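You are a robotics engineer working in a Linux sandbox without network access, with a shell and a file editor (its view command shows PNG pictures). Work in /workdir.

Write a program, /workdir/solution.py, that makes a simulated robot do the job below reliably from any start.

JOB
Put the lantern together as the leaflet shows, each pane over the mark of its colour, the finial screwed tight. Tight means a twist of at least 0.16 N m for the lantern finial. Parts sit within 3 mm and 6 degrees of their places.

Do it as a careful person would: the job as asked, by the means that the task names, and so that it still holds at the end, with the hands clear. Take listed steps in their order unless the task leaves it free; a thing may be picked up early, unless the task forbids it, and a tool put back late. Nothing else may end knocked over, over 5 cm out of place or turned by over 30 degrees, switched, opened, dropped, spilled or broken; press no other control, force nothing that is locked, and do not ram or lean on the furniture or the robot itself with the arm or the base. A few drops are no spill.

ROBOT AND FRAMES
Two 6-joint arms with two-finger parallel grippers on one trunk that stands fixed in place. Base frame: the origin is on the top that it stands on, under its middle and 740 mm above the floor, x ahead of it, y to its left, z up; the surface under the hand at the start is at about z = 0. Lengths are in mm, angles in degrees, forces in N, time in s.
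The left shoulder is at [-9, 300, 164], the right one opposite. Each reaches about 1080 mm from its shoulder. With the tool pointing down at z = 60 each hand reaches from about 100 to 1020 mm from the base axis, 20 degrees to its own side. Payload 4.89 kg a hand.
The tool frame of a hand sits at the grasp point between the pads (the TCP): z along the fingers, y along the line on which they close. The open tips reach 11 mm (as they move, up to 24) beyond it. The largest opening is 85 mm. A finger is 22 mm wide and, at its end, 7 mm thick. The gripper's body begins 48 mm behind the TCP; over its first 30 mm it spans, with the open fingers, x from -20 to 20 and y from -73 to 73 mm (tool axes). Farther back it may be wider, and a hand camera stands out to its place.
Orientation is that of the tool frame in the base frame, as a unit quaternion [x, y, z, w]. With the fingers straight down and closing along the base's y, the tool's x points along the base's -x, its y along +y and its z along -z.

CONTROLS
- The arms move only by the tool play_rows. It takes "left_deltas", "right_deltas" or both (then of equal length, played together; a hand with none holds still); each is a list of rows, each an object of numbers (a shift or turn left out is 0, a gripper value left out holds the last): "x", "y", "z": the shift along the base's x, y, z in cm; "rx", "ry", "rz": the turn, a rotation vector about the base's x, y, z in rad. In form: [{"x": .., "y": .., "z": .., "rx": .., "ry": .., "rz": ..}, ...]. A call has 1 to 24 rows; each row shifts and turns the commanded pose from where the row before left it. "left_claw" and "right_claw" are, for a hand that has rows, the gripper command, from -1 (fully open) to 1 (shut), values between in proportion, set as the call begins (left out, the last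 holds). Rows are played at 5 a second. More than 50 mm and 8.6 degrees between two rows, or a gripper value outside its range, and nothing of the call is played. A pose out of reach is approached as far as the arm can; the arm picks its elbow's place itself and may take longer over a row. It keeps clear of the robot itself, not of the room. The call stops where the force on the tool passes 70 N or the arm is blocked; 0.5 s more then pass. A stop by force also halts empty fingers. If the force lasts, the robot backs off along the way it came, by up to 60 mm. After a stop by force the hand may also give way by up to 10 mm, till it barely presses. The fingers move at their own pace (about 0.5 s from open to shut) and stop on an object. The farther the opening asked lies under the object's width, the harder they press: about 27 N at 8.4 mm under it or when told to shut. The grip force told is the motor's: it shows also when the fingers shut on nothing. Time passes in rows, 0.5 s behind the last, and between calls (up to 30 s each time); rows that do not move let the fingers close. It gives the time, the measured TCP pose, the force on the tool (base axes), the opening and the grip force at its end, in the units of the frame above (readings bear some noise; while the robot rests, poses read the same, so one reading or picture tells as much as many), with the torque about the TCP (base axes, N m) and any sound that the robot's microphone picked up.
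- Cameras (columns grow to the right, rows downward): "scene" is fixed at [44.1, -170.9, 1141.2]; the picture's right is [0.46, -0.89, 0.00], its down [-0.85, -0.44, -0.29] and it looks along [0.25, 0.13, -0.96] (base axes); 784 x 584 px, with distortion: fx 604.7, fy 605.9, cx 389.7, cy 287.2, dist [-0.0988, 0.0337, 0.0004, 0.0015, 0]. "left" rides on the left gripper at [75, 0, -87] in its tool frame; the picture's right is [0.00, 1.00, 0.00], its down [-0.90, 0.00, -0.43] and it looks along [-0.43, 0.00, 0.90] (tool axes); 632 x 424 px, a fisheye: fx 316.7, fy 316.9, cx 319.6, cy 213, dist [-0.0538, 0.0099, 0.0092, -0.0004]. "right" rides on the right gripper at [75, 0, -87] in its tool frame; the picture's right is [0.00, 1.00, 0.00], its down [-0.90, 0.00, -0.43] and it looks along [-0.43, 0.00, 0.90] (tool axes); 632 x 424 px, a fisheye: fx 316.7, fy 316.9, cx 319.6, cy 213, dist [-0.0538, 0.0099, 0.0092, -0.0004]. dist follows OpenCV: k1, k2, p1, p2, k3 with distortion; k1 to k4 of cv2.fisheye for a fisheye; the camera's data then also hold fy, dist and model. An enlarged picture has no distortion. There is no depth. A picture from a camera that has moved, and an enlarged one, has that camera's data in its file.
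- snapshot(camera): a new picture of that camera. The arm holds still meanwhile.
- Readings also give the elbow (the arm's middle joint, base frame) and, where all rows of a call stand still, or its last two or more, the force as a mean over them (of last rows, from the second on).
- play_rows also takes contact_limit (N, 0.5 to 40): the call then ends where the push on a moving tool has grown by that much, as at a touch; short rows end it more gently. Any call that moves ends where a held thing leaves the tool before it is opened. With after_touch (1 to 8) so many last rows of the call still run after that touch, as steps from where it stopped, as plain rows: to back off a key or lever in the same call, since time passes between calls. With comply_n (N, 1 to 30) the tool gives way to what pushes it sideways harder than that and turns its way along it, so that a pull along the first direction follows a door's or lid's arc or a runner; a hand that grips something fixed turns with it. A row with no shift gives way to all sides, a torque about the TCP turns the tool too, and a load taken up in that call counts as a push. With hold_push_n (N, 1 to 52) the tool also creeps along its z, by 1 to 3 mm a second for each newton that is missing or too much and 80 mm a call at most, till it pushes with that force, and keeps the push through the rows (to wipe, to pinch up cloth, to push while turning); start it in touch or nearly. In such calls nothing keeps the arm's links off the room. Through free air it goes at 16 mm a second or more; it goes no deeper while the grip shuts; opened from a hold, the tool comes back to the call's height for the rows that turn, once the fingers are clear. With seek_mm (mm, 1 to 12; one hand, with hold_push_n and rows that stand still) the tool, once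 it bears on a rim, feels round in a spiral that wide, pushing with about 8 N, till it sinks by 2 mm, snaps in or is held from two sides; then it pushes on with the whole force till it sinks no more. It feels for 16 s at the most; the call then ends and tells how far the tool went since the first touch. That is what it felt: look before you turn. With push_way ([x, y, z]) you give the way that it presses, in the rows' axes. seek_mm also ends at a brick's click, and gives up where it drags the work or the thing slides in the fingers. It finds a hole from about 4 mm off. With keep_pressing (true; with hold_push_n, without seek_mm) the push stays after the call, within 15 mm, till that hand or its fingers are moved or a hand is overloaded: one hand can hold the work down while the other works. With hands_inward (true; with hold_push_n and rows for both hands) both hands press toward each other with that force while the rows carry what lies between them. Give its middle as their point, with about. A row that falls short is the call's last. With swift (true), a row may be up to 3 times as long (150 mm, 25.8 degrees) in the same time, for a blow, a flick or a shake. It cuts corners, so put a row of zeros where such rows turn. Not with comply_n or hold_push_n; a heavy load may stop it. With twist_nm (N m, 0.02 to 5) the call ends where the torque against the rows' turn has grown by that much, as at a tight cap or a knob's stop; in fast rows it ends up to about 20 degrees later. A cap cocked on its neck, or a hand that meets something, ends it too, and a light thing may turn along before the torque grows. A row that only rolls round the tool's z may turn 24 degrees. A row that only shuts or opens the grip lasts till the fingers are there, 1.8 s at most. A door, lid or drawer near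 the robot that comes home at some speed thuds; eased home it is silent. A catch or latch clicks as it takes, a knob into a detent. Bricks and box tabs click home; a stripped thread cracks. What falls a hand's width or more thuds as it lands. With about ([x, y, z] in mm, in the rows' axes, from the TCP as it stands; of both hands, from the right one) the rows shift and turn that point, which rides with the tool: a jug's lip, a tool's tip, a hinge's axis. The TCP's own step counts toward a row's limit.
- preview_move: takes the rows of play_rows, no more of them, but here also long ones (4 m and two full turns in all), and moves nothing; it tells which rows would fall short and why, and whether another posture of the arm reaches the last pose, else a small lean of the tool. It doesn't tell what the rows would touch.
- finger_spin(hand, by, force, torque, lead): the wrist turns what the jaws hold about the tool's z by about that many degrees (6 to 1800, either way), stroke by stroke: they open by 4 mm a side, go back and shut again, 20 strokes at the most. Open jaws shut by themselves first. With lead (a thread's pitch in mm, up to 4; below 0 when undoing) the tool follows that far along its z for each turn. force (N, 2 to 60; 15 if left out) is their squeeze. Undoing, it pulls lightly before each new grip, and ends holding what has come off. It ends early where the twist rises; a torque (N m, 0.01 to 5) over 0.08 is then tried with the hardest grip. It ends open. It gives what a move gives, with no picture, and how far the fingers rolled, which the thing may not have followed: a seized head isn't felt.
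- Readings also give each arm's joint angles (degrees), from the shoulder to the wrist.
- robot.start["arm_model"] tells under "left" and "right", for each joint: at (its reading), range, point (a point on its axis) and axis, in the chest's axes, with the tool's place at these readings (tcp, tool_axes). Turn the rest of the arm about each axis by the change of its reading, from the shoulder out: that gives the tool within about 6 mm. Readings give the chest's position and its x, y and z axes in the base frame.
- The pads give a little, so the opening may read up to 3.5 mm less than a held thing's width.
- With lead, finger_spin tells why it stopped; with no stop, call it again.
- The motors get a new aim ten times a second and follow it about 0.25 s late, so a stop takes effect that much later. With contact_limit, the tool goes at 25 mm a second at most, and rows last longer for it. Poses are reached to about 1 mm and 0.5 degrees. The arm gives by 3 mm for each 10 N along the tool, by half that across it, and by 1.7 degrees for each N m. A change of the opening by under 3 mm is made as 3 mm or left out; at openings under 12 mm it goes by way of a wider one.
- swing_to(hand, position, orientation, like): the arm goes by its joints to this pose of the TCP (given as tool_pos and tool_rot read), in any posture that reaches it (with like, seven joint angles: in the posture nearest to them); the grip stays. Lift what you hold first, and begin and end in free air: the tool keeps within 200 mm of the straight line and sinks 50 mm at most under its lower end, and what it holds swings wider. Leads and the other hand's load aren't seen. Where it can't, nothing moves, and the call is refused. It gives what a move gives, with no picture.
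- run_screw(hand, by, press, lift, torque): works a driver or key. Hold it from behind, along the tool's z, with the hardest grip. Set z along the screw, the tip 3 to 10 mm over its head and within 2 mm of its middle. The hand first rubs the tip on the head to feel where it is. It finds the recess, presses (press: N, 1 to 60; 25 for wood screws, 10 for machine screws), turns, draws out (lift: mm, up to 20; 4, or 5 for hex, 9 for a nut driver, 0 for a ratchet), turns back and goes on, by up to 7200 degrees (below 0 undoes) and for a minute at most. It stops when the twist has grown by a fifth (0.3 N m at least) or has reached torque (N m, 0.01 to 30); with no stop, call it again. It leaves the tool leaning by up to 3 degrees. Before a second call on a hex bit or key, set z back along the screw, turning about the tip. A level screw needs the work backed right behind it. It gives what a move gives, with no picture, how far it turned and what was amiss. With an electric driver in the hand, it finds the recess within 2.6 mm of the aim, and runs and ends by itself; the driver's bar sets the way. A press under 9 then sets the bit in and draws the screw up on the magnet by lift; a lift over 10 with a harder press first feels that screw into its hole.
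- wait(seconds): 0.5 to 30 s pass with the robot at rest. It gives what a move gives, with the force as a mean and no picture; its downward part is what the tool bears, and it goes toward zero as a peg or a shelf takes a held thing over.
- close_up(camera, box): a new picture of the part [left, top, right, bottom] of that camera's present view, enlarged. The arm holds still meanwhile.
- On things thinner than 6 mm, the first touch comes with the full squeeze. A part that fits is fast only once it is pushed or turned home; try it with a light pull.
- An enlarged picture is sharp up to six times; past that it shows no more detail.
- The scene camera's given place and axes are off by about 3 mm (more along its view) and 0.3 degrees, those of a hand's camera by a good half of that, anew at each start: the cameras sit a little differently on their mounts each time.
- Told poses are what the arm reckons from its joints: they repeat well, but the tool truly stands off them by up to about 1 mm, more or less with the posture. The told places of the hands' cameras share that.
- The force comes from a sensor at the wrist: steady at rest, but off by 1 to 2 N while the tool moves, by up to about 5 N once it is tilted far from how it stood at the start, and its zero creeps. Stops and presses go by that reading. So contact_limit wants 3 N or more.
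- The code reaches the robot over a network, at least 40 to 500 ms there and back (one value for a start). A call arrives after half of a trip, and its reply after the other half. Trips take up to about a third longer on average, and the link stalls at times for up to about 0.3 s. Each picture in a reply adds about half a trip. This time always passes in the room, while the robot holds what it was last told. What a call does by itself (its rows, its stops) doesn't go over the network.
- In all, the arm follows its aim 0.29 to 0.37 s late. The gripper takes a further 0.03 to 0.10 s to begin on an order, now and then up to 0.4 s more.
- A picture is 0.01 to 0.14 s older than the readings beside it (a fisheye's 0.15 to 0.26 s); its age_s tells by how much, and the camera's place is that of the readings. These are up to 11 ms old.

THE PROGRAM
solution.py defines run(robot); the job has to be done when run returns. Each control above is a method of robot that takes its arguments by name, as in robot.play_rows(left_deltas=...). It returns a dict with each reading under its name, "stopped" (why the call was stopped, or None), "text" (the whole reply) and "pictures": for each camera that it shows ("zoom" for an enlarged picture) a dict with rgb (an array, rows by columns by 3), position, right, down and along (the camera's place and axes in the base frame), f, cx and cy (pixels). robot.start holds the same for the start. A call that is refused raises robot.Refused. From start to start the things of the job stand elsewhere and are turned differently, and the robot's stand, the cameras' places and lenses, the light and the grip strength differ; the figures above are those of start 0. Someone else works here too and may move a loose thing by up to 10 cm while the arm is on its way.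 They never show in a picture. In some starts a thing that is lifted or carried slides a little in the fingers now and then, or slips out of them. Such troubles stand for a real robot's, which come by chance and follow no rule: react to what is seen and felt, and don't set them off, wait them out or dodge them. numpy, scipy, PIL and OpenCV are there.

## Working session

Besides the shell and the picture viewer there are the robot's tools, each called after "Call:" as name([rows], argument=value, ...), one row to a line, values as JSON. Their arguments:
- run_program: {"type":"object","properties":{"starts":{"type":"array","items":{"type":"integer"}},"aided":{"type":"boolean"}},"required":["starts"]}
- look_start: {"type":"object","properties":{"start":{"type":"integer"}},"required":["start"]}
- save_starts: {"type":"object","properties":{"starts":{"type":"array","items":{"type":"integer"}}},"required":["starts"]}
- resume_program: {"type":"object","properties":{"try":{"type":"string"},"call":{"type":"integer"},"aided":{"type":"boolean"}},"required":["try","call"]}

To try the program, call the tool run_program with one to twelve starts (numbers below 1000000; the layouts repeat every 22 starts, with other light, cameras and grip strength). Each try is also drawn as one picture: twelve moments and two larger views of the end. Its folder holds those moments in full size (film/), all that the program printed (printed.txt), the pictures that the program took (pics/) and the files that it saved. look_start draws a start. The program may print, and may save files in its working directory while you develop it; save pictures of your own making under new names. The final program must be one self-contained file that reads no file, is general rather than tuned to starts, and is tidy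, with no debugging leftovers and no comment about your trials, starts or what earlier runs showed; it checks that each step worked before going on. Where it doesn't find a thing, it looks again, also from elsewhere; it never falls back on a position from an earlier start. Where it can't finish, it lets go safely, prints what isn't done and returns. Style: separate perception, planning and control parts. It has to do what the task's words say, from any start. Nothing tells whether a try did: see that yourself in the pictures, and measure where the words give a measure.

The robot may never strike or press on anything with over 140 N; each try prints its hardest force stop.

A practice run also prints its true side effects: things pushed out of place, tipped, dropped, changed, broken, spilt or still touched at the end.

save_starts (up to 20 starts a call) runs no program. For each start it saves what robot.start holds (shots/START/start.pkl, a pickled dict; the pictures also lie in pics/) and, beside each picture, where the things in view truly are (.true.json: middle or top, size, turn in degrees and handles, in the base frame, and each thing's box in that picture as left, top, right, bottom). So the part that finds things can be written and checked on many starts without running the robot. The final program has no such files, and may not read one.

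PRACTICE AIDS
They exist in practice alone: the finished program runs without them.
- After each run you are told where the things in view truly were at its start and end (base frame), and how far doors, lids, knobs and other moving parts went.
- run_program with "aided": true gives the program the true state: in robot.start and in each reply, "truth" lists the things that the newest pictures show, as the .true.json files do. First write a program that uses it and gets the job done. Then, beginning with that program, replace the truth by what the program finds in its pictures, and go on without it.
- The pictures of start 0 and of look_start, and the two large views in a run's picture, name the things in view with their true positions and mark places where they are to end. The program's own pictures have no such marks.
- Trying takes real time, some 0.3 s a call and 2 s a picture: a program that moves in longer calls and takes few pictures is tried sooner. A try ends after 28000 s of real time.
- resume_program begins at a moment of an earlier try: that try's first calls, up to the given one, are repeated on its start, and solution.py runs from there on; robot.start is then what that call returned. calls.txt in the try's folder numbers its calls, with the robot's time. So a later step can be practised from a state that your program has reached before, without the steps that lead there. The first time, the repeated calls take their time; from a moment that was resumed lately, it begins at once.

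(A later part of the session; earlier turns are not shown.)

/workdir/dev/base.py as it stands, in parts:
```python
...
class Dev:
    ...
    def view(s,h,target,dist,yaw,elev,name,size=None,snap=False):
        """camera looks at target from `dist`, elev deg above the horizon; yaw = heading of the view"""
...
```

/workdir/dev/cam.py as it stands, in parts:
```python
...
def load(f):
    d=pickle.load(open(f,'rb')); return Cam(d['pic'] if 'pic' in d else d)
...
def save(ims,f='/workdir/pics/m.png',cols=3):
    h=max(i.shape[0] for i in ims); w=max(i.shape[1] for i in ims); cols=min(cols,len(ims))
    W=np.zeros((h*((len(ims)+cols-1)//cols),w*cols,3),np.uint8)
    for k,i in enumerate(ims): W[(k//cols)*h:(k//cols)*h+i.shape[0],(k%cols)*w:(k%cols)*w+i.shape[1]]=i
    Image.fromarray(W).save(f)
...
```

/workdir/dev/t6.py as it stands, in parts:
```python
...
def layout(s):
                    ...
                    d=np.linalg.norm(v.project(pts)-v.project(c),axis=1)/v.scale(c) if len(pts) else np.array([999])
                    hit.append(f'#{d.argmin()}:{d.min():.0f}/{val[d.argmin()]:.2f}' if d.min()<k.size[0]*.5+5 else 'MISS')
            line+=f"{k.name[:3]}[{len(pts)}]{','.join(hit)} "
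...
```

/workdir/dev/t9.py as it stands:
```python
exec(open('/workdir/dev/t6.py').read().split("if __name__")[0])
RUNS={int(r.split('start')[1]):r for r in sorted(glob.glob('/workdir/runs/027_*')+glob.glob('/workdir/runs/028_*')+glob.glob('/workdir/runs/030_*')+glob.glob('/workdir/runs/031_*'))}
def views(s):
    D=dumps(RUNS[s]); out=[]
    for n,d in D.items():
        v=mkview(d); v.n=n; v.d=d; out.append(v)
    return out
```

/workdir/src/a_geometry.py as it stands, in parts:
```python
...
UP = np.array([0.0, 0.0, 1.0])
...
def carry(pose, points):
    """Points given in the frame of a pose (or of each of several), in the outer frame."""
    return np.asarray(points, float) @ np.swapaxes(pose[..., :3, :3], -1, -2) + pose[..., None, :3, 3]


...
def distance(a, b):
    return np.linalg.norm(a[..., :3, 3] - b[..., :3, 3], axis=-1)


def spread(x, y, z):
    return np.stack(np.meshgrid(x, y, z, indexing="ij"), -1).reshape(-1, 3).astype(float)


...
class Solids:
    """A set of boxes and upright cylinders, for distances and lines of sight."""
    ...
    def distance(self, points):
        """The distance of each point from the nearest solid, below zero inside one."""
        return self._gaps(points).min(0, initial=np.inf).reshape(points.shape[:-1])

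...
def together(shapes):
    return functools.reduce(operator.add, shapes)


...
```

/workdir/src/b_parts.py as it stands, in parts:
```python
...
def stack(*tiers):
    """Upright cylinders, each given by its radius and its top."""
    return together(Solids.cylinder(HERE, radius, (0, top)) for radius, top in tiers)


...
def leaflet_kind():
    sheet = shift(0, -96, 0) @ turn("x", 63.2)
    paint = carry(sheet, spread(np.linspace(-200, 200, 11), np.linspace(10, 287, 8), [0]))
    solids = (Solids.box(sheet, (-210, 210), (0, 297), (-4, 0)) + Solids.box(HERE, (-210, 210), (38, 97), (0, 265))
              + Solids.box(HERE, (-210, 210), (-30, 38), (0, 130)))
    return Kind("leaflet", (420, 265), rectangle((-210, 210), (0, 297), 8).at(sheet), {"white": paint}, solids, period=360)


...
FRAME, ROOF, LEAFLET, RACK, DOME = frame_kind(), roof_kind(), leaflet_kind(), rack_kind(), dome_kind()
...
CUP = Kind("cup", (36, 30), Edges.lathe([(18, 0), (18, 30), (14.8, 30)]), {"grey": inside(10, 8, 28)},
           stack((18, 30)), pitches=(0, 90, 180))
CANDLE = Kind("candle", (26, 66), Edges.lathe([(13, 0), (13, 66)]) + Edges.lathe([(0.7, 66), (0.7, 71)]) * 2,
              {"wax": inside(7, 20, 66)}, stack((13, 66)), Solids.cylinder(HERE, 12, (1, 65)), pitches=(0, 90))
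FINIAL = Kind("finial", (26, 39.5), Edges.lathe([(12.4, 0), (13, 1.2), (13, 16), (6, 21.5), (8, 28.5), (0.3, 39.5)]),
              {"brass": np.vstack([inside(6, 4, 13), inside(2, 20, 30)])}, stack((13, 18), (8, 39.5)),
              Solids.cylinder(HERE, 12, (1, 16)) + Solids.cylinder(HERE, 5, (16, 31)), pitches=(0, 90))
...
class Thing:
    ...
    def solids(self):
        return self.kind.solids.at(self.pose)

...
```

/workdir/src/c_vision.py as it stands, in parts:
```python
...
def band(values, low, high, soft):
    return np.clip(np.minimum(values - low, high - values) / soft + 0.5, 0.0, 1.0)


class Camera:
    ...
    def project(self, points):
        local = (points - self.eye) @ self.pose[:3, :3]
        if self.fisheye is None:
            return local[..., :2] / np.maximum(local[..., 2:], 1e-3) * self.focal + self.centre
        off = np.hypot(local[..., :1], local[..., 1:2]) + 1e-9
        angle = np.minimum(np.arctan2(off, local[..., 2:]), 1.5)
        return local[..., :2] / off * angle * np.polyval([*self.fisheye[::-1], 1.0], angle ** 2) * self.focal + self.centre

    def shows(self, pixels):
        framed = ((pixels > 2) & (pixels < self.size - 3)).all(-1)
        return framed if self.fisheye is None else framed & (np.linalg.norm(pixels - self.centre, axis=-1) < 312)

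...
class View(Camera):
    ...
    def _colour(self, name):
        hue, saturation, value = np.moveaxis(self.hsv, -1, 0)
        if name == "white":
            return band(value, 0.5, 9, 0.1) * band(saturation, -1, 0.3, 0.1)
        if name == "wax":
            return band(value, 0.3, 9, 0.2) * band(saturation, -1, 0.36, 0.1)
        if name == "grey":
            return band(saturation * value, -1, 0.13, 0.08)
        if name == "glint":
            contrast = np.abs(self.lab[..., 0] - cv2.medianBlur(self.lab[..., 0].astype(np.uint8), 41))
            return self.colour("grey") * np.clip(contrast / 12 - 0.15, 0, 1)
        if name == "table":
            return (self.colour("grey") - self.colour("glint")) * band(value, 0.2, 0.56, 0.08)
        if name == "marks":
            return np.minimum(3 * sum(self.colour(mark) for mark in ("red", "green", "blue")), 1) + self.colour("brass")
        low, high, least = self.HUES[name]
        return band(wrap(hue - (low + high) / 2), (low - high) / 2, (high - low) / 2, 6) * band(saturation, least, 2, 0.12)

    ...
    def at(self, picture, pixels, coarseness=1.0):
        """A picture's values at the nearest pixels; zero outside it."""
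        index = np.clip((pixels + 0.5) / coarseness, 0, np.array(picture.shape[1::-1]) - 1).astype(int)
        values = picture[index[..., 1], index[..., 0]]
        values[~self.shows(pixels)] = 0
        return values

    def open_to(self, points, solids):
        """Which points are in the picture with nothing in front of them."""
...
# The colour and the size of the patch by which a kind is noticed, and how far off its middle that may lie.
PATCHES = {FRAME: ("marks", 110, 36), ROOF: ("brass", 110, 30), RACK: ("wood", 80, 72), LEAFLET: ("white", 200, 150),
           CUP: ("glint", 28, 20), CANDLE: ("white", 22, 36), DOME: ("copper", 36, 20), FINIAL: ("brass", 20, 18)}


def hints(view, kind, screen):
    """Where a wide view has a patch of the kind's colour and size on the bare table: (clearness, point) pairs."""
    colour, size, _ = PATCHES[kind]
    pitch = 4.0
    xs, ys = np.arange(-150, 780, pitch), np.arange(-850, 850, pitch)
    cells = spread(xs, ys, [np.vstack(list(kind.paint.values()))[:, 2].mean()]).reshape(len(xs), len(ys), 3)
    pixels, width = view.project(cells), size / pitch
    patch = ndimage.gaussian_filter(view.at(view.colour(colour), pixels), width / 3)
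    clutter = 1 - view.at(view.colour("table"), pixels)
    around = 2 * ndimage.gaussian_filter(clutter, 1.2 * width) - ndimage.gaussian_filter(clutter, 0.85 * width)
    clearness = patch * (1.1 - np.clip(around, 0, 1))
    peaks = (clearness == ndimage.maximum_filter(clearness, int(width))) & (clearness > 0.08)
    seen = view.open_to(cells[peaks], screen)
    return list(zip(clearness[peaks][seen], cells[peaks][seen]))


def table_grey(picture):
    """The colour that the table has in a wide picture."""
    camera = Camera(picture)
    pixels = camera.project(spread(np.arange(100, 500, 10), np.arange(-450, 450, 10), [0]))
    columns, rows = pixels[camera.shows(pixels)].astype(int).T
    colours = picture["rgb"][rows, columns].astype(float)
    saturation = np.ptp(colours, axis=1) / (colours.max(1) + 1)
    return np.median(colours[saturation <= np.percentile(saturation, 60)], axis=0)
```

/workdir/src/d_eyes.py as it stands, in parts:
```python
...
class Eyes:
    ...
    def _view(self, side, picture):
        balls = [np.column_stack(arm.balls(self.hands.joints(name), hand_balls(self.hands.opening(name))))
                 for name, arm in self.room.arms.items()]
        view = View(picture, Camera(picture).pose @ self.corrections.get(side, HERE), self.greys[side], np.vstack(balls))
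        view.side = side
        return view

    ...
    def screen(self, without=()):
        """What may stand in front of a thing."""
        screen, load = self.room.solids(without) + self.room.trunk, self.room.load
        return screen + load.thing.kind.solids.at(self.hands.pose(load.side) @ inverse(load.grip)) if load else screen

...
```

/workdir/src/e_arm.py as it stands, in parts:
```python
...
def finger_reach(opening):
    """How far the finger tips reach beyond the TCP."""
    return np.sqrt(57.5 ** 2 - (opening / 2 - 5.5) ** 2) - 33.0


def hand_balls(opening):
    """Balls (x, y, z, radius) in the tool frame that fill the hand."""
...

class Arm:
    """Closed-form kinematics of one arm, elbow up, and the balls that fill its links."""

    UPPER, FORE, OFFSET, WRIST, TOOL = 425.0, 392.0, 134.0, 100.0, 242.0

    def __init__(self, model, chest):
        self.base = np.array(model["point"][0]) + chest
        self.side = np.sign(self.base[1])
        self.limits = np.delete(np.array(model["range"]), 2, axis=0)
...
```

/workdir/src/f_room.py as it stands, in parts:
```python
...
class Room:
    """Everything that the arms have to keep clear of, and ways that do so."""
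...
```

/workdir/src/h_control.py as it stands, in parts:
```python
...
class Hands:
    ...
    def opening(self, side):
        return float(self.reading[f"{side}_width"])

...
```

```bash
cd /workdir && python3 - <<'E'
import re
def sub(f,a,b,c=1):
    s=open(f).read(); assert s.count(a)>=1,(f,a); open(f,'w').write(s.replace(a,b) if c==0 else s.replace(a,b,c))
f='src/c_vision.py'
sub(f,'''        if name == "white":
            return band(value, 0.5, 9, 0.1) * band(saturation, -1, 0.3, 0.1)
''','''        if name == "paper":
            return band(value, 0.55, 9, 0.1) * band(saturation, -1, 0.095, 0.04)
        if name == "pale":
            return band(value, 0.5, 9, 0.1) * band(saturation, -1, 0.3, 0.1)
''')
sub(f,'LEAFLET: ("white", 200, 150)','LEAFLET: ("paper", 200, 150)')
sub(f,'CANDLE: ("white", 22, 36)','CANDLE: ("pale", 22, 36)')
s=open(f).read()
a=s.index('def hints('); b=s.index('def table_grey(')
s=s[:a]+'''CELL = 4.0
CELLS = np.stack(np.meshgrid(np.arange(-150, 780, CELL), np.arange(-850, 850, CELL), 0.0), -1)[:, :, 0]


def table_cells(view):
    """Which cells lie within the outline of the table, as far as a wide view shows it."""
    bare = ndimage.binary_opening(view.at(view.colour("table"), view.project(CELLS)) > 0.5, iterations=8)
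    within = np.zeros(bare.shape, np.uint8)
    if bare.any():
        cv2.fillConvexPoly(within, cv2.convexHull(cv2.findNonZero(bare.astype(np.uint8))), 1)
    return ndimage.binary_erosion(within, iterations=8)


def hints(view, kind, screen):
    """Where a wide view has a patch of the kind's colour and size on the bare table: (clearness, point) pairs."""
    colour, size, _ = PATCHES[kind]
    cells = CELLS + np.vstack(list(kind.paint.values()))[:, 2].mean() * UP
    pixels, width = view.project(cells), size / CELL
    patch = ndimage.gaussian_filter(view.at(view.colour(colour), pixels), width / 3)
    clutter = 1 - view.at(view.colour("table"), pixels)
    around = 2 * ndimage.gaussian_filter(clutter, 1.2 * width) - ndimage.gaussian_filter(clutter, 0.85 * width)
    clearness = patch * (1.1 - np.clip(around, 0, 1))
    peaks = (clearness == ndimage.maximum_filter(clearness, int(width))) & (clearness > 0.08)
    if kind is not LEAFLET:
        peaks &= table_cells(view)
    seen = view.open_to(cells[peaks], screen) & (screen.distance(cells[peaks]) > 4)
    return list(zip(clearness[peaks][seen], cells[peaks][seen]))


'''+s[b:]
open(f,'w').write(s)
sub('src/b_parts.py','{"white": paint}','{"paper": paint}')
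sub('src/e_arm.py','''class Arm:''','''def hand_outline(opening):
    """Balls that cover the whole hand in the pictures of its camera."""
    links = [(x, side * y, z, radius) for side in (-1, 1) for x, y, z, radius in (
        (6, opening / 2 + 14, finger_reach(opening) - 47, 19), (6, opening / 4 + 40, -60, 17),
        (8, opening / 4 + 12, -56, 17), (8, 20, -73, 20))]
    return np.vstack([hand_balls(opening), links])


class Arm:''')
sub('src/d_eyes.py','hand_balls(self.hands.opening(name))','hand_outline(self.hands.opening(name))')
E
cat >> dev/t9.py <<'E'
def reball(v):
    extra=hand_outline(85)[len(hand_balls(85)):]
    b=np.c_[carry(v.d['tool'],extra[:,:3]),extra[:,3]]
    v.balls=np.vstack([v.balls,b]); return v
ST0=pickle.load(open('/workdir/shots/0/start.pkl','rb')); ROOM=Room(ST0)
E
cat > /tmp/a.py <<'E'
exec(open('/workdir/dev/t9.py').read())
ims=[]
for s in (22,25,30,41):
    V=views(s)
    for k in (0,3,5):
        v=reball(V[k]); im=v.rgb.copy()
        yy,xx=np.mgrid[0:424,0:632]
        pts=CELLS.reshape(-1,3); px=v.project(pts)
        tc=table_cells(v).ravel()
        edge=(table_cells(v)^ndimage.binary_erosion(table_cells(v))).ravel()
        for u in px[edge]: cv2.circle(im,tuple(int(x) for x in u),1,(255,0,255),-1)
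        g=spread(np.arange(-1500,2500,25),np.arange(-2000,2000,25),[0]); g=g[v.shows(v.project(g))]
        hid=~v.open_to(g,Solids())
        for u in v.project(g[hid]): cv2.circle(im,tuple(int(x) for x in u),1,(0,255,0),-1)
        ims.append(im)
rows=[np.hstack(ims[i:i+3]) for i in range(0,12,3)]
Image.fromarray(np.vstack(rows)).save('/workdir/pics/m.png')
E
python3 /tmp/a.py
```

```text
(no output)
```

View /workdir/pics/m.png

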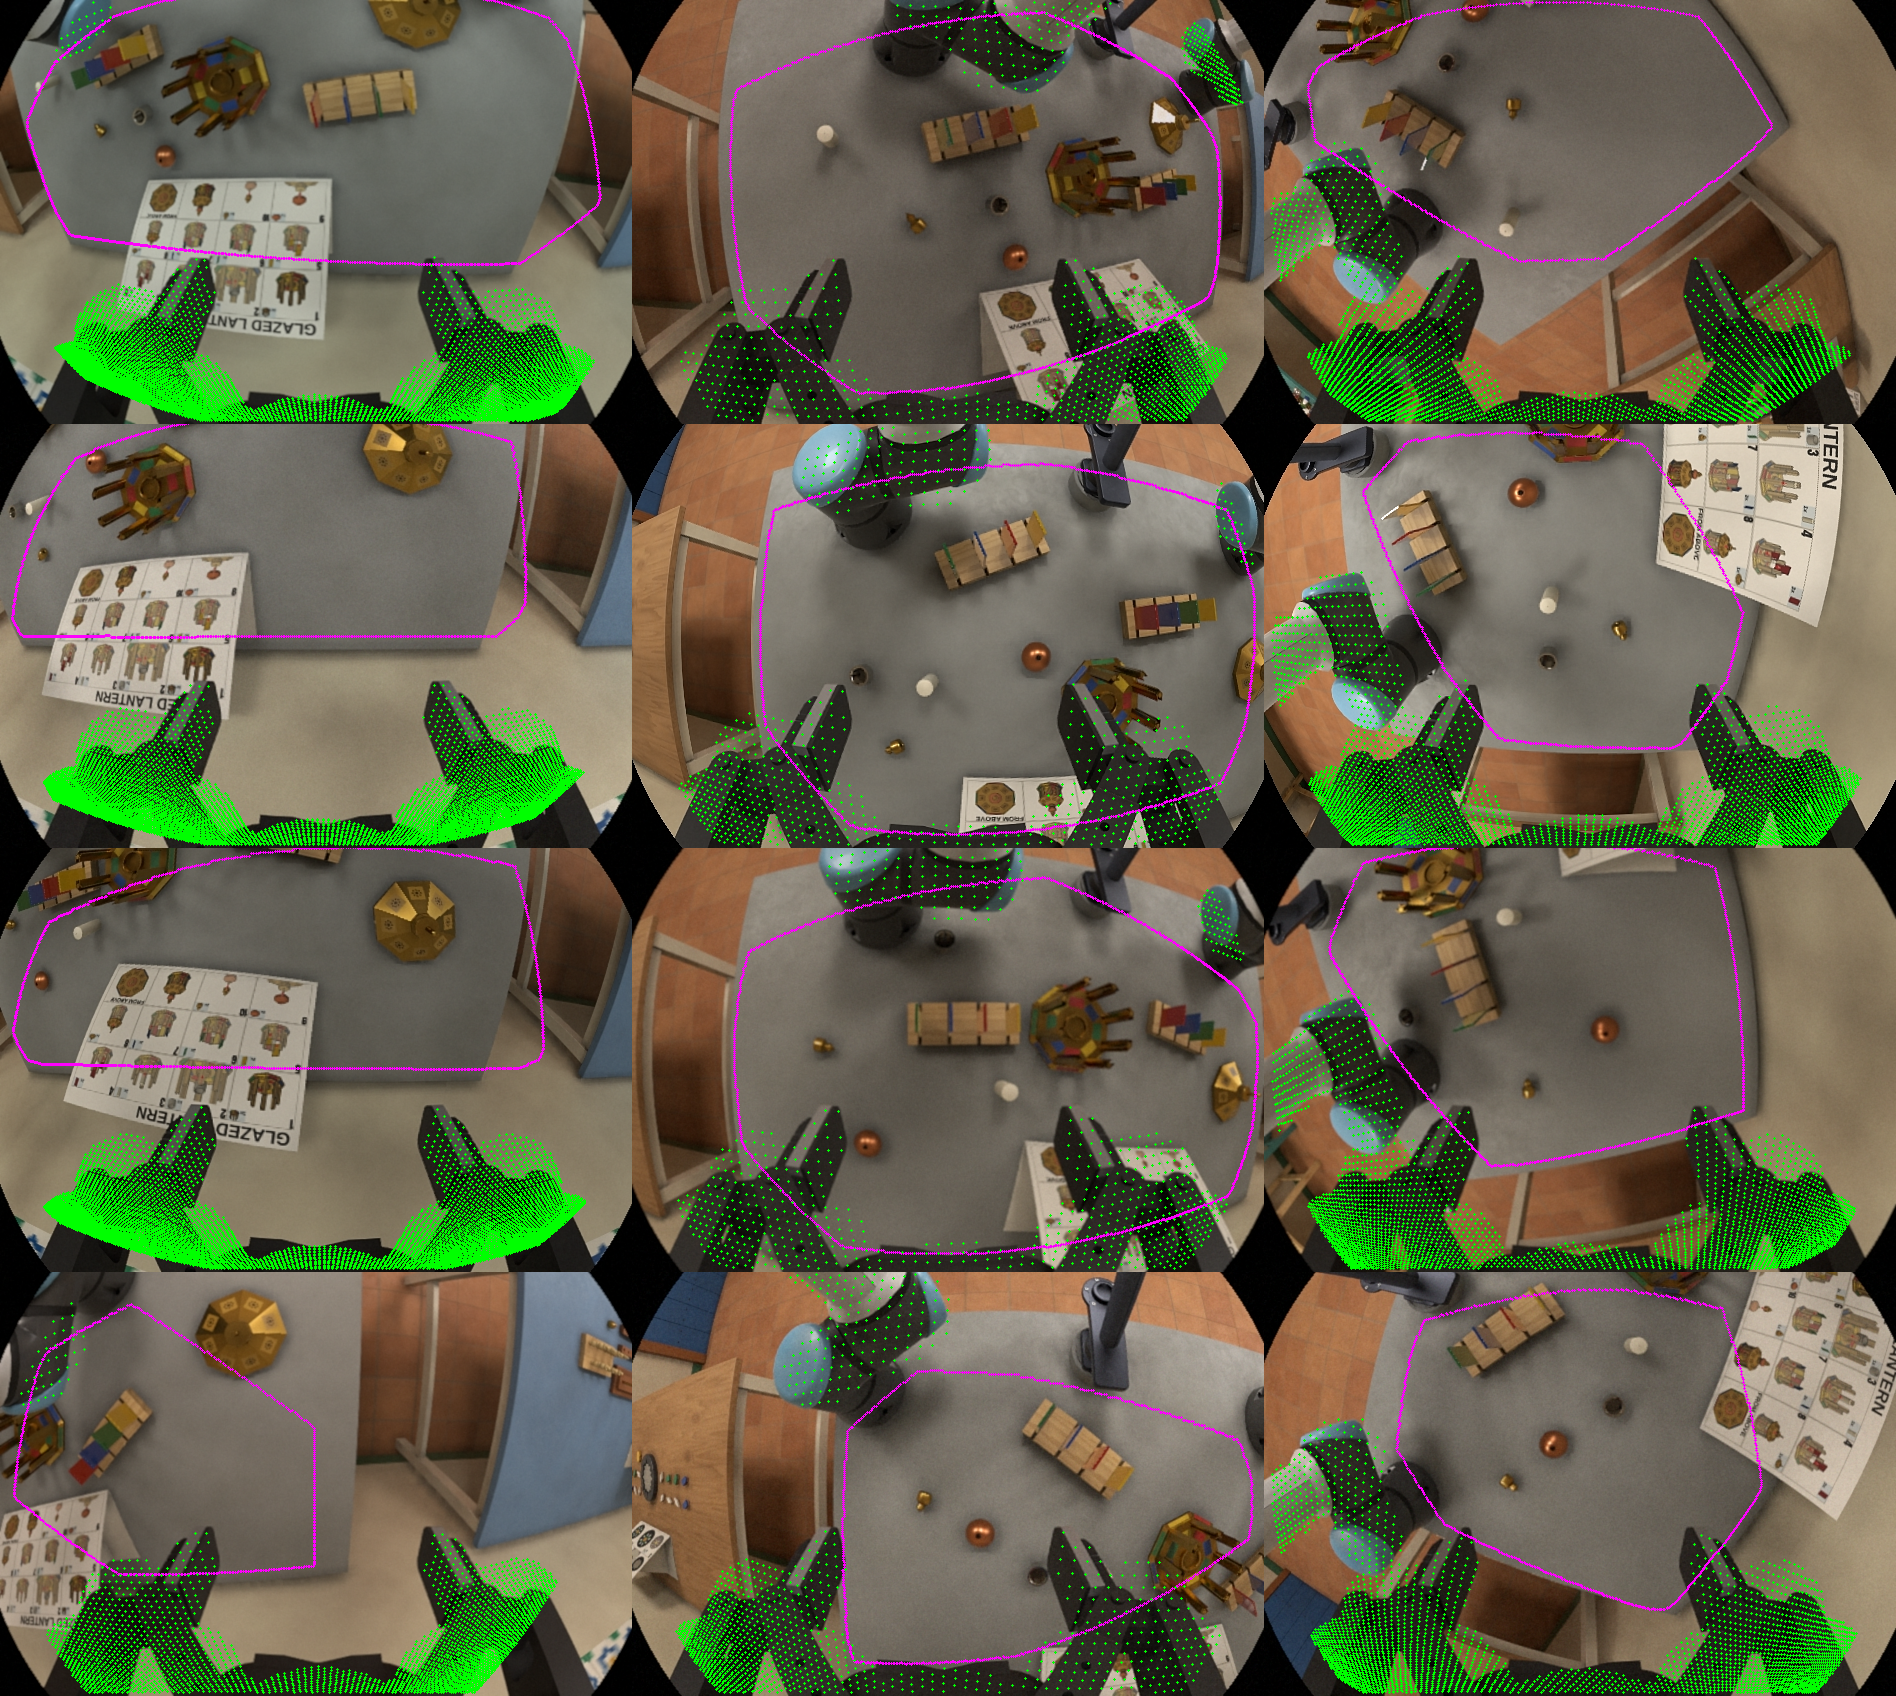

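```bash
cd /workdir && python3 - <<'E'
def sub(f,a,b,c=1):
    s=open(f).read(); assert s.count(a)>=1,(f,a); open(f,'w').write(s.replace(a,b) if c==0 else s.replace(a,b,c))
f='src/c_vision.py'
sub(f,'''            return (self.colour("grey") - self.colour("glint")) * band(value, 0.2, 0.56, 0.08)''','''            return band(saturation, -1, 0.11, 0.05) * band(value, 0.2, 0.68, 0.08) * (1 - self.colour("glint"))''')
sub('src/e_arm.py','''(6, opening / 2 + 14, finger_reach(opening) - 47, 19), (6, opening / 4 + 40, -60, 17),''','''(6, opening / 2 + 12, finger_reach(opening) - 49, 17), (8, opening / 4 + 42, -64, 13),''')
E
cat > dev/t10.py <<'E'
exec(open('/workdir/dev/t9.py').read())
order=[LEAFLET,ROOF,FRAME,RACK,DOME,CANDLE,FINIAL,CUP]
for s in map(int,sys.argv[1:]):
    V=[reball(v) for v in views(s)[:8]]; T=layout(s)
    for k in order:
        scr=together([ROOM.trunk]+[t.solids() for t in T if t.kind in order[:order.index(k)] or ('pane' in t.kind.name and order.index(k)>3)])
        line=f'{s} {k.name:8s}'
        for v in V:
            hh=sorted(hints(v,k,scr),key=lambda h:-h[0]); pts=np.array([h[1] for h in hh]); val=[h[0] for h in hh]; hit=[]
            for t in T:
                if t.kind is k:
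                    c=carry(t.pose,np.vstack(list(k.paint.values()))).mean(0)
                    if v.open_to(c+np.array([[0,0,0],[25,0,0],[-25,0,0],[0,25,0],[0,-25,0]]),scr).sum()<5: hit.append('-'); continue
                    d=np.linalg.norm(pts-c,axis=1) if len(pts) else np.array([999])
                    hit.append(f'#{d.argmin()}:{d.min():.0f}' if d.min()<k.size[0]*.5+25 else 'MISS')
            line+=f" [{len(pts)}]{','.join(hit):12s}"
        print(line,flush=True)
E
(python3 dev/t10.py 22 23 24 25 26 27 28 30 31 32 > /tmp/o1 & python3 dev/t10.py 33 34 35 36 37 38 39 40 41 42 43 > /tmp/o2; wait); cat /tmp/o1 /tmp/o2 | sed 's/  */ /g' | sort -k2,2 -s
```

```text
22 candle [12]#1:36 [17]- [20]- [35]#3:8 [24]- [25]#8:19 [24]- [38]#5:11 
23 candle [9]#0:21 [8]- [19]#6:21 [31]#6:4 [10]- [8]#0:11 [23]#7:18 [7]#0:13 
24 candle [9]- [22]- [16]- [34]#3:17 [6]- [36]#14:19 [19]- [23]MISS 
25 candle [8]- [9]#0:3 [24]#9:31 [15]#4:9 [19]- [20]#2:11 [16]#7:37 [22]#2:4 
26 candle [23]- [19]- [11]- [42]- [8]- [15]- [13]MISS [32]- 
27 candle [9]- [17]#0:16 [19]#7:36 [31]#6:11 [17]- [11]#3:17 [34]- [27]#11:14 
28 candle [22]- [24]- [40]#14:19 [11]#4:6 [22]- [11]#3:9 [21]- [15]#3:9 
30 candle [8]#0:25 [8]#0:4 [19]#9:25 [31]#3:3 [17]- [24]#4:8 [21]#4:22 [20]#0:8 
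31 candle [12]#0:24 [7]#0:3 [11]#6:29 [21]#6:3 [12]- [15]#0:4 [23]- [15]#0:8 
32 candle [18]#0:29 [21]#0:10 [25]#12:33 [6]#0:15 [21]- [2]#0:14 [15]#1:37 [13]- 
33 candle [8]#0:20 [8]#0:4 [17]#5:20 [18]#5:5 [12]- [20]#1:5 [17]#3:21 [22]#3:6 
34 candle [15]- [17]- [11]- [25]#3:24 [7]- [28]MISS [29]- [16]- 
35 candle [11]- [9]#0:2 [23]MISS [17]#3:5 [17]- [13]#1:7 [23]- [25]#5:4 
36 candle [9]- [6]- [16]#12:36 [13]#2:12 [16]- [9]#2:16 [16]MISS [11]#3:16 
37 candle [15]#0:25 [9]#0:2 [15]#8:21 [31]#9:2 [8]- [23]#5:6 [16]- [25]#3:4 
38 candle [7]- [7]- [25]- [11]#4:8 [20]- [12]#3:12 [18]- [23]#2:19 
39 candle [6]- [14]#0:5 [30]MISS [21]#5:6 [20]- [19]#2:10 [11]- [29]#7:1 
40 candle [9]- [7]- [21]- [23]#5:7 [10]- [24]#0:14 [23]- [20]#1:5 
41 candle [15]- [17]#0:2 [30]- [20]- [12]- [20]#2:4 [32]- [41]#8:8 
42 candle [7]- [12]#0:8 [14]#6:17 [9]#4:8 [20]- [31]#4:10 [14]- [30]#4:13 
43 candle [7]#0:25 [10]#0:4 [22]#7:25 [57]#13:1 [27]- [22]#13:1 [26]- [48]#8:5 
22 cup [24]#0:9 [10]#0:1 [24]#0:11 [39]#0:3 [18]- [26]#0:1 [41]- [30]#0:5 
23 cup [8]#0:12 [4]- [28]#0:10 [37]#0:2 [13]- [16]#0:4 [36]#0:4 [25]#0:2 
24 cup [22]#5:10 [4]#0:3 [10]- [42]#0:3 [15]- [26]#0:6 [21]- [28]#0:8 
25 cup [12]- [12]#0:4 [33]#1:16 [29]#0:4 [15]- [23]#0:4 [32]#8:22 [31]#0:0 
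26 cup [20]- [12]- [26]- [32]#0:12 [13]- [17]#0:25 [32]- [24]#0:9 
27 cup [8]#0:11 [22]#0:4 [33]- [25]- [23]- [17]#0:7 [34]#0:8 [38]#0:4 
28 cup [16]- [24]#0:0 [47]#1:8 [24]#0:0 [29]- [16]#0:0 [35]- [34]#0:4 
30 cup [14]- [5]- [32]#11:14 [39]#3:1 [14]- [20]#1:8 [42]#26:33 [32]#1:5 
31 cup [26]#1:11 [14]#0:6 [25]#0:15 [34]#0:7 [17]- [19]#0:4 [39]- [30]#3:5 
32 cup [9]#0:4 [22]#0:3 [33]#2:11 [23]- [21]- [12]#0:1 [35]#0:7 [21]#0:3 
33 cup [8]- [7]- [35]#0:31 [29]- [17]- [19]#0:8 [30]#1:31 [31]- 
34 cup [26]#1:13 [12]#0:2 [26]- [32]- [20]- [18]#0:4 [28]#0:11 [23]#0:2 
35 cup [10]- [24]- [36]#4:25 [29]#0:3 [16]- [17]#1:5 [25]- [40]#0:23 
36 cup [11]#1:9 [10]#0:3 [28]#0:13 [29]#0:4 [17]- [19]#0:3 [27]#0:11 [29]#0:1 
37 cup [20]#0:15 [9]- [22]- [33]#0:3 [13]- [15]#0:4 [28]- [30]#0:1 
38 cup [16]- [21]- [45]#2:15 [24]#0:3 [14]- [20]#0:1 [32]- [40]#0:3 
39 cup [6]- [16]- [33]- [33]#0:7 [24]- [17]#0:9 [23]- [37]#0:4 
40 cup [23]#0:6 [13]#0:3 [34]#1:10 [36]#0:3 [14]- [19]#0:3 [30]#2:3 [32]#0:3 
41 cup [12]- [20]#0:4 [32]- [24]#0:8 [18]- [17]#0:6 [21]- [33]#0:7 
42 cup [9]- [24]- [38]#0:16 [21]#0:4 [19]- [26]#0:5 [21]- [37]#0:5 
43 cup [26]#11:22 [14]- [36]#4:14 [39]#2:4 [15]- [21]#0:4 [40]#4:9 [40]#0:7 
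22 dome [1]#0:3 [1]#0:3 [1]- [2]#0:6 [0]- [2]- [1]#0:6 [1]#0:6 
23 dome [0]- [0]- [0]- [1]#0:4 [0]- [1]- [0]- [1]#0:8 
24 dome [1]#0:11 [1]#0:1 [0]- [1]#0:1 [0]- [1]#0:8 [0]- [1]- 
25 dome [1]#0:3 [1]#0:3 [1]#0:5 [1]#0:3 [0]- [1]#0:1 [1]- [1]#0:1 
26 dome [1]#0:13 [1]#0:4 [0]- [4]- [0]- [1]#0:2 [0]- [1]#0:4 
27 dome [0]- [1]#0:2 [1]#0:2 [1]#0:2 [0]- [1]#0:2 [1]- [1]#0:2 
28 dome [0]- [1]#0:4 [1]#0:9 [1]#0:4 [0]- [1]#0:6 [0]- [1]#0:4 
30 dome [1]#0:5 [1]#0:3 [1]#0:7 [1]#0:1 [0]- [1]#0:1 [1]#0:10 [1]#0:3 
31 dome [1]- [0]- [1]#0:6 [1]#0:4 [0]- [1]#0:3 [1]#0:5 [1]#0:3 
32 dome [1]#0:8 [1]#0:3 [1]#0:5 [1]#0:5 [0]- [1]#0:5 [1]#0:4 [1]#0:4 
33 dome [1]#0:10 [1]#0:3 [1]#0:9 [1]#0:1 [0]- [1]#0:3 [1]#0:5 [1]#0:3 
34 dome [1]#0:4 [1]#0:2 [0]- [1]#0:4 [0]- [1]#0:2 [1]#0:8 [1]#0:4 
35 dome [0]- [1]#0:3 [1]- [1]#0:3 [0]- [1]#0:3 [0]- [1]#0:3 
36 dome [1]#0:5 [1]#0:5 [1]#0:6 [1]#0:1 [0]- [1]#0:4 [1]- [1]#0:4 
37 dome [1]#0:4 [1]#0:2 [1]- [1]#0:2 [0]- [1]#0:2 [1]#0:8 [1]#0:4 
38 dome [0]- [1]#0:7 [1]#0:10 [1]#0:7 [0]- [1]#0:7 [0]- [0]- 
39 dome [0]- [1]#0:1 [1]#0:5 [1]- [0]- [1]#0:5 [0]- [0]- 
40 dome [0]- [0]- [0]- [1]#0:4 [0]- [1]#0:9 [1]#0:16 [1]- 
41 dome [0]- [1]#0:3 [2]#0:6 [1]#0:3 [0]- [1]#0:6 [1]#0:14 [1]#0:6 
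42 dome [0]- [1]#0:5 [1]#0:4 [1]#0:5 [0]- [1]#0:7 [0]- [2]#0:3 
43 dome [1]- [1]#0:7 [0]- [1]#0:6 [0]- [1]#0:4 [0]- [0]- 
22 finial [1]#0:7 [1]#0:6 [0]- [2]#0:7 [0]- [1]#0:6 [1]- [1]#0:6 
23 finial [0]- [1]#0:5 [0]- [1]#0:5 [0]- [1]#0:7 [0]MISS [1]- 
24 finial [1]#0:4 [1]#0:4 [0]- [1]#0:4 [0]- [2]#0:12 [0]- [2]#0:7 
25 finial [1]#0:10 [1]#0:5 [1]#0:10 [2]#0:9 [0]- [1]#0:9 [1]#0:10 [1]#0:5 
26 finial [0]- [1]#0:9 [0]- [3]#0:6 [0]- [1]#0:6 [0]- [1]#0:9 
27 finial [0]- [0]- [1]#0:4 [1]#0:6 [0]- [1]#0:4 [0]- [1]#0:6 
28 finial [1]#0:7 [1]#0:9 [2]#0:10 [0]- [0]- [1]#0:9 [1]#0:12 [1]#0:4 
30 finial [0]- [1]- [1]#0:6 [1]#0:6 [0]- [1]#0:4 [1]#0:16 [1]#0:6 
31 finial [1]- [1]- [0]- [2]#0:4 [0]- [1]#0:5 [1]- [1]#0:7 
32 finial [1]#0:10 [2]#0:10 [1]#0:10 [0]- [0]- [1]#0:10 [1]#0:9 [1]#0:4 
33 finial [1]#0:13 [1]- [1]#0:9 [1]#0:6 [0]- [1]#0:4 [1]#0:13 [1]#0:6 
34 finial [0]- [0]- [0]- [3]#0:6 [0]- [1]#0:7 [0]- [1]#0:4 
35 finial [0]- [2]- [1]#0:7 [1]#0:5 [0]- [1]#0:5 [0]- [1]#0:7 
36 finial [1]#0:5 [1]#0:5 [1]#0:5 [1]#0:5 [0]- [1]#0:4 [1]#0:5 [2]#0:10 
37 finial [1]#0:6 [1]- [0]- [3]#0:7 [0]- [2]#0:6 [0]- [2]#0:10 
38 finial [0]- [1]#0:10 [1]#0:9 [2]#0:9 [0]- [1]#0:8 [1]#0:11 [1]#0:12 
39 finial [0]- [2]#0:4 [1]- [1]#0:7 [0]- [1]#0:7 [0]- [1]#0:7 
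40 finial [0]- [0]- [1]#0:5 [3]#0:10 [0]- [1]#0:13 [1]#0:10 [4]#0:18 
41 finial [0]- [1]#0:5 [2]- [1]#0:8 [0]- [1]#0:9 [1]#0:18 [1]#0:10 
42 finial [1]- [1]#0:4 [1]#0:7 [1]#0:4 [0]- [1]#0:5 [1]#0:6 [2]#0:4 
43 finial [1]- [0]- [0]- [1]#0:7 [0]- [1]#0:8 [0]- [1]#0:4 
22 frame [2]#0:9 [1]#0:31 [2]#0:9 [2]#0:17 [1]- [2]#0:29 [2]#0:8 [2]- 
23 frame [0]- [0]- [2]#0:12 [2]#0:3 [0]- [3]#0:19 [2]#0:24 [2]#0:20 
24 frame [2]#0:4 [0]MISS [1]#0:15 [2]#0:3 [0]- [1]#0:14 [1]#0:10 [1]#0:17 
25 frame [1]#0:4 [1]#0:7 [2]#0:18 [3]- [0]- [1]- [2]#0:13 [3]#0:9 
26 frame [2]#0:8 [0]- [2]#0:8 [3]#0:10 [0]- [1]#0:30 [2]#0:12 [3]#0:12 
27 frame [0]- [2]#0:3 [2]#0:3 [2]#0:3 [1]#0:17 [1]- [3]- [2]#0:7 
28 frame [0]MISS [2]#0:9 [2]#0:7 [1]#0:16 [1]#0:12 [0]- [2]#0:20 [2]#0:18 
30 frame [0]- [1]- [2]#0:2 [2]#0:4 [0]- [1]#0:21 [2]#0:16 [2]#0:17 
31 frame [3]#0:1 [1]#0:19 [2]#0:15 [1]#0:1 [1]- [1]#0:13 [3]#0:16 [2]#0:7 
32 frame [0]- [1]#0:10 [2]#0:4 [1]#0:20 [2]#0:36 [0]- [2]#0:19 [1]#0:18 
33 frame [1]#0:12 [1]#0:4 [2]#0:6 [2]#0:13 [1]- [1]- [2]#0:15 [2]#0:13 
34 frame [2]#0:7 [0]- [2]#0:11 [2]#0:7 [2]- [1]#0:32 [2]#0:6 [2]#0:28 
35 frame [0]- [1]#0:1 [2]#0:6 [2]#0:14 [1]#0:36 [0]- [2]#0:24 [1]#0:8 
36 frame [0]- [0]- [2]#0:1 [2]#0:3 [0]- [0]- [2]#0:13 [2]#0:32 
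37 frame [3]#0:5 [1]#0:8 [2]- [2]#0:4 [0]- [0]- [2]#0:15 [3]#0:6 
38 frame [0]- [2]- [3]#0:5 [2]#0:6 [0]- [1]- [4]- [2]#0:11 
39 frame [1]#0:22 [2]#0:4 [2]#0:8 [2]#0:15 [1]- [0]MISS [3]- [3]#0:4 
40 frame [1]#0:8 [0]MISS [2]#0:14 [2]#0:6 [1]- [1]- [2]#0:11 [2]#0:16 
41 frame [2]#0:36 [2]#0:9 [3]#0:18 [2]#0:28 [2]#0:23 [0]- [2]#0:13 [2]#0:13 
42 frame [0]- [2]#0:11 [2]#0:11 [2]#0:11 [1]#0:26 [3]#0:14 [1]#0:20 [2]#0:4 
43 frame [2]#0:12 [0]- [2]#0:4 [2]#0:12 [1]- [1]#0:9 [2]#0:11 [2]#0:6 
22 leaflet [2]#0:79 [1]#0:189 [2]- [4]- [2]#0:229 [1]- [3]#0:234 [3]#0:183 
23 leaflet [2]#0:199 [1]#0:108 [1]- [1]- [1]- [1]- [2]#0:107 [1]#0:87 
24 leaflet [2]#0:50 [1]#0:109 [0]- [3]#1:33 [1]#0:78 [2]- [1]#0:195 [3]#0:72 
25 leaflet [2]#0:91 [1]#0:182 [2]- [2]- [0]- [2]- [2]- [1]#0:169 
26 leaflet [3]#2:83 [2]#0:222 [0]- [2]#1:35 [1]- [1]- [1]#0:166 [1]- 
27 leaflet [1]MISS [2]#0:87 [2]- [2]- [3]- [1]#0:227 [3]#0:82 [3]#0:201 
28 leaflet [2]#1:190 [2]#0:52 [3]#1:22 [2]- [2]- [2]- [3]#1:82 [2]#0:67 
30 leaflet [2]#1:219 [1]#0:200 [3]- [2]- [1]- [0]- [4]- [1]#0:77 
31 leaflet [2]#0:80 [1]#0:194 [0]- [3]- [2]#0:109 [1]- [3]#0:227 [1]#0:174 
32 leaflet [2]#0:150 [2]#0:57 [2]#0:28 [0]- [1]#0:104 [1]- [1]#0:144 [1]#0:74 
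33 leaflet [2]#1:159 [0]MISS [4]- [1]- [3]- [1]- [2]#0:100 [1]#0:99 
34 leaflet [1]#0:79 [1]#0:115 [2]- [3]- [1]#0:98 [1]- [2]#0:74 [3]#0:88 
35 leaflet [1]#0:93 [1]#0:183 [3]#1:101 [2]- [2]- [2]#0:172 [3]#0:68 [3]#1:65 
36 leaflet [2]#1:98 [1]MISS [0]- [1]- [1]- [1]- [1]- [1]#0:115 
37 leaflet [2]#1:86 [1]MISS [0]- [2]#0:62 [1]- [1]- [2]#0:73 [1]#0:98 
38 leaflet [1]#0:191 [2]#0:189 [1]- [1]- [1]- [1]- [2]#1:109 [1]#0:171 
39 leaflet [1]#0:99 [1]MISS [5]- [3]- [2]- [2]#0:179 [2]#0:101 [4]#0:49 
40 leaflet [2]#1:92 [1]#0:227 [2]- [1]- [1]- [1]- [1]#0:101 [1]#0:109 
41 leaflet [3]#1:143 [2]#0:217 [3]- [2]- [1]- [2]#0:217 [1]- [2]MISS 
42 leaflet [2]#1:90 [1]- [2]- [2]- [1]- [2]#0:215 [2]#0:186 [2]#0:40 
43 leaflet [2]#1:80 [1]#0:157 [2]- [4]#0:43 [2]- [3]#0:133 [3]#2:80 [2]#0:73 
22 rack [4]#1:48,#0:37 [3]-,- [2]#1:60,#0:42 [6]#0:60,#1:101 [2]-,#0:17 [3]#0:52,- [3]#1:68,#0:3 [4]#0:75,- 
23 rack [0]-,- [1]-,- [2]#1:69,#0:33 [5]#0:34,#1:93 [1]-,#0:34 [2]#0:47,- [4]#2:74,#0:41 [2]#0:37,#1:75 
24 rack [4]#1:73,#0:48 [2]-,- [2]-,- [5]#0:35,#1:90 [1]-,#0:40 [3]#0:25,- [1]-,#0:43 [2]#0:48,- 
25 rack [1]-,- [4]-,- [3]#1:55,#0:49 [7]#0:32,#2:80 [1]-,#0:41 [5]#0:41,- [3]#1:36,#0:53 [6]#1:55,#2:77 
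26 rack [3]#0:61,#1:43 [3]#0:64,- [2]#1:80,#0:46 [5]#0:60,#1:103 [1]-,#0:34 [4]#0:80,- [2]#1:79,#0:48 [4]#0:72,#1:107
27 rack [0]-,- [5]#0:24,#2:38 [4]#0:61,#1:37 [4]#0:37,#1:82 [1]-,#0:31 [4]#0:25,- [4]#2:58,#0:50 [5]#0:6,#1:86 
28 rack [2]-,#0:40 [6]#0:42,#2:55 [5]#0:50,#1:38 [3]#0:19,- [1]-,#0:36 [4]#0:36,- [3]-,#0:56 [7]#0:56,#3:45 
30 rack [2]-,- [1]-,- [4]#1:77,#0:30 [5]#0:6,#1:80 [1]-,#0:30 [4]#0:13,- [2]MISS,#0:51 [5]#0:37,#2:34 
31 rack [2]#1:53,#0:25 [1]-,#0:92 [3]#1:65,#0:39 [2]#0:10,#1:92 [2]-,#0:25 [1]#0:31,- [2]#1:95,#0:37 [1]#0:15,MISS 
32 rack [2]-,- [4]#0:31,#1:107 [4]#0:54,#1:7 [2]#0:35,- [3]-,#0:34 [3]#0:31,- [4]-,#0:13 [3]#0:32,- 
33 rack [2]-,- [2]-,- [3]#0:45,#1:15 [4]#0:7,#1:81 [1]-,#0:34 [3]#0:7,- [3]#1:66,#0:31 [3]#0:36,#1:85 
34 rack [3]#0:62,- [2]#0:57,- [2]-,#0:40 [4]#0:44,MISS [2]-,#0:15 [5]#0:70,- [3]#1:66,#0:31 [6]#0:76,MISS 
35 rack [1]-,- [2]#0:35,#1:92 [4]#1:71,#0:45 [4]#0:34,#1:98 [1]-,#0:52 [2]#0:7,- [1]-,#0:58 [3]#0:27,- 
36 rack [2]-,- [2]-,- [4]#0:51,#1:36 [4]#0:24,#1:81 [1]-,#0:38 [4]#0:26,- [4]#0:48,#1:54 [6]#0:12,#2:39 
37 rack [2]#0:43,- [1]-,- [2]#1:55,#0:44 [6]#0:8,#2:33 [1]-,#0:49 [3]#0:20,MISS [3]#2:67,#0:44 [4]#0:37,- 
38 rack [2]#1:52,#0:49 [5]#0:12,#1:84 [4]#1:43,#0:45 [6]#0:29,#3:42 [1]-,#0:45 [3]#0:5,- [4]#1:51,#0:57 [4]#0:26,#1:80 
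39 rack [1]-,- [5]-,#1:36 [4]#1:52,#0:42 [5]#0:25,#1:83 [1]-,#0:45 [3]#0:15,- [1]-,#0:56 [3]#0:38,#1:73 
40 rack [1]MISS,#0:44 [1]-,#0:49 [3]#1:54,#0:32 [5]#0:9,#1:96 [1]-,#0:34 [4]#0:13,- [4]#1:73,#0:38 [6]#0:40,#1:48 
41 rack [1]-,#0:63 [4]-,#0:64 [3]-,#1:60 [3]#0:6,- [2]-,#0:61 [4]#0:6,- [3]-,#0:63 [4]#0:32,#1:75 
42 rack [1]-,- [4]#0:41,#1:86 [4]#0:50,#1:39 [4]#0:34,#1:93 [1]-,#0:24 [3]#0:52,- [2]-,#0:51 [3]#0:40,- 
43 rack [3]#1:50,#0:37 [2]-,MISS [2]#1:65,#0:36 [4]#0:12,#1:77 [1]-,#0:14 [2]#0:18,- [2]#1:81,#0:30 [3]#0:8,#2:32 
22 roof [3]- [1]- [3]#0:4 [4]#1:33 [2]#0:13 [2]- [3]#0:6 [2]- 
23 roof [1]- [0]- [3]#0:12 [2]#0:25 [1]#0:18 [2]- [3]#0:8 [2]#0:28 
24 roof [3]- [0]- [2]#0:4 [2]#0:17 [1]#0:8 [1]- [2]#0:8 [1]- 
25 roof [2]#0:20 [2]#0:34 [3]#0:10 [4]- [1]#0:15 [1]- [2]#0:12 [4]#0:27 
26 roof [3]#0:9 [1]- [3]#0:7 [3]#0:53 [1]#0:13 [1]- [3]#0:9 [2]- 
27 roof [1]#0:19 [2]#0:21 [3]#0:7 [1]- [2]#0:15 [1]- [3]#0:13 [2]- 
28 roof [1]- [2]#0:34 [3]#0:8 [1]- [2]#0:18 [0]- [3]- [1]- 
30 roof [1]#0:14 [2]- [3]#0:17 [2]#0:29 [1]#0:11 [1]- [2]#0:14 [3]#1:31 
31 roof [3]#0:11 [1]- [3]#0:11 [2]#0:31 [2]#0:18 [1]- [3]#1:22 [2]#0:29 
32 roof [0]- [2]- [3]#0:7 [1]- [3]#0:27 [0]- [1]- [1]- 
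33 roof [2]- [1]- [3]#0:5 [3]#0:25 [1]#0:14 [1]- [3]#0:9 [2]#0:24 
34 roof [3]#0:20 [0]- [3]#0:17 [3]#0:40 [3]#0:26 [1]- [3]#1:23 [1]- 
35 roof [1]- [2]#0:33 [3]#0:5 [1]- [2]#0:14 [0]- [3]#0:20 [1]- 
36 roof [1]#0:16 [1]- [3]#0:7 [2]#0:27 [1]#0:16 [0]- [3]#0:11 [2]#0:34 
37 roof [3]#0:20 [1]- [3]#0:19 [3]#0:37 [1]#0:26 [0]- [3]#1:18 [3]- 
38 roof [0]- [2]- [3]#0:5 [3]#0:29 [1]#0:13 [1]- [4]#0:14 [3]#1:25 
39 roof [2]#0:24 [2]#0:36 [3]#0:9 [1]- [2]#0:13 [0]- [3]#0:9 [3]- 
40 roof [2]#0:11 [0]- [3]#0:14 [2]#0:37 [2]#0:14 [1]- [3]#1:17 [2]- 
41 roof [3]#0:15 [2]- [4]#0:8 [2]- [4]#0:18 [0]- [3]#0:17 [1]- 
42 roof [1]- [2]#0:28 [3]#0:8 [1]- [2]#0:13 [2]- [2]#0:16 [2]- 
43 roof [3]#0:30 [1]- [3]#0:18 [2]#0:29 [2]#0:25 [1]- [3]#1:18 [2]#1:43 
```

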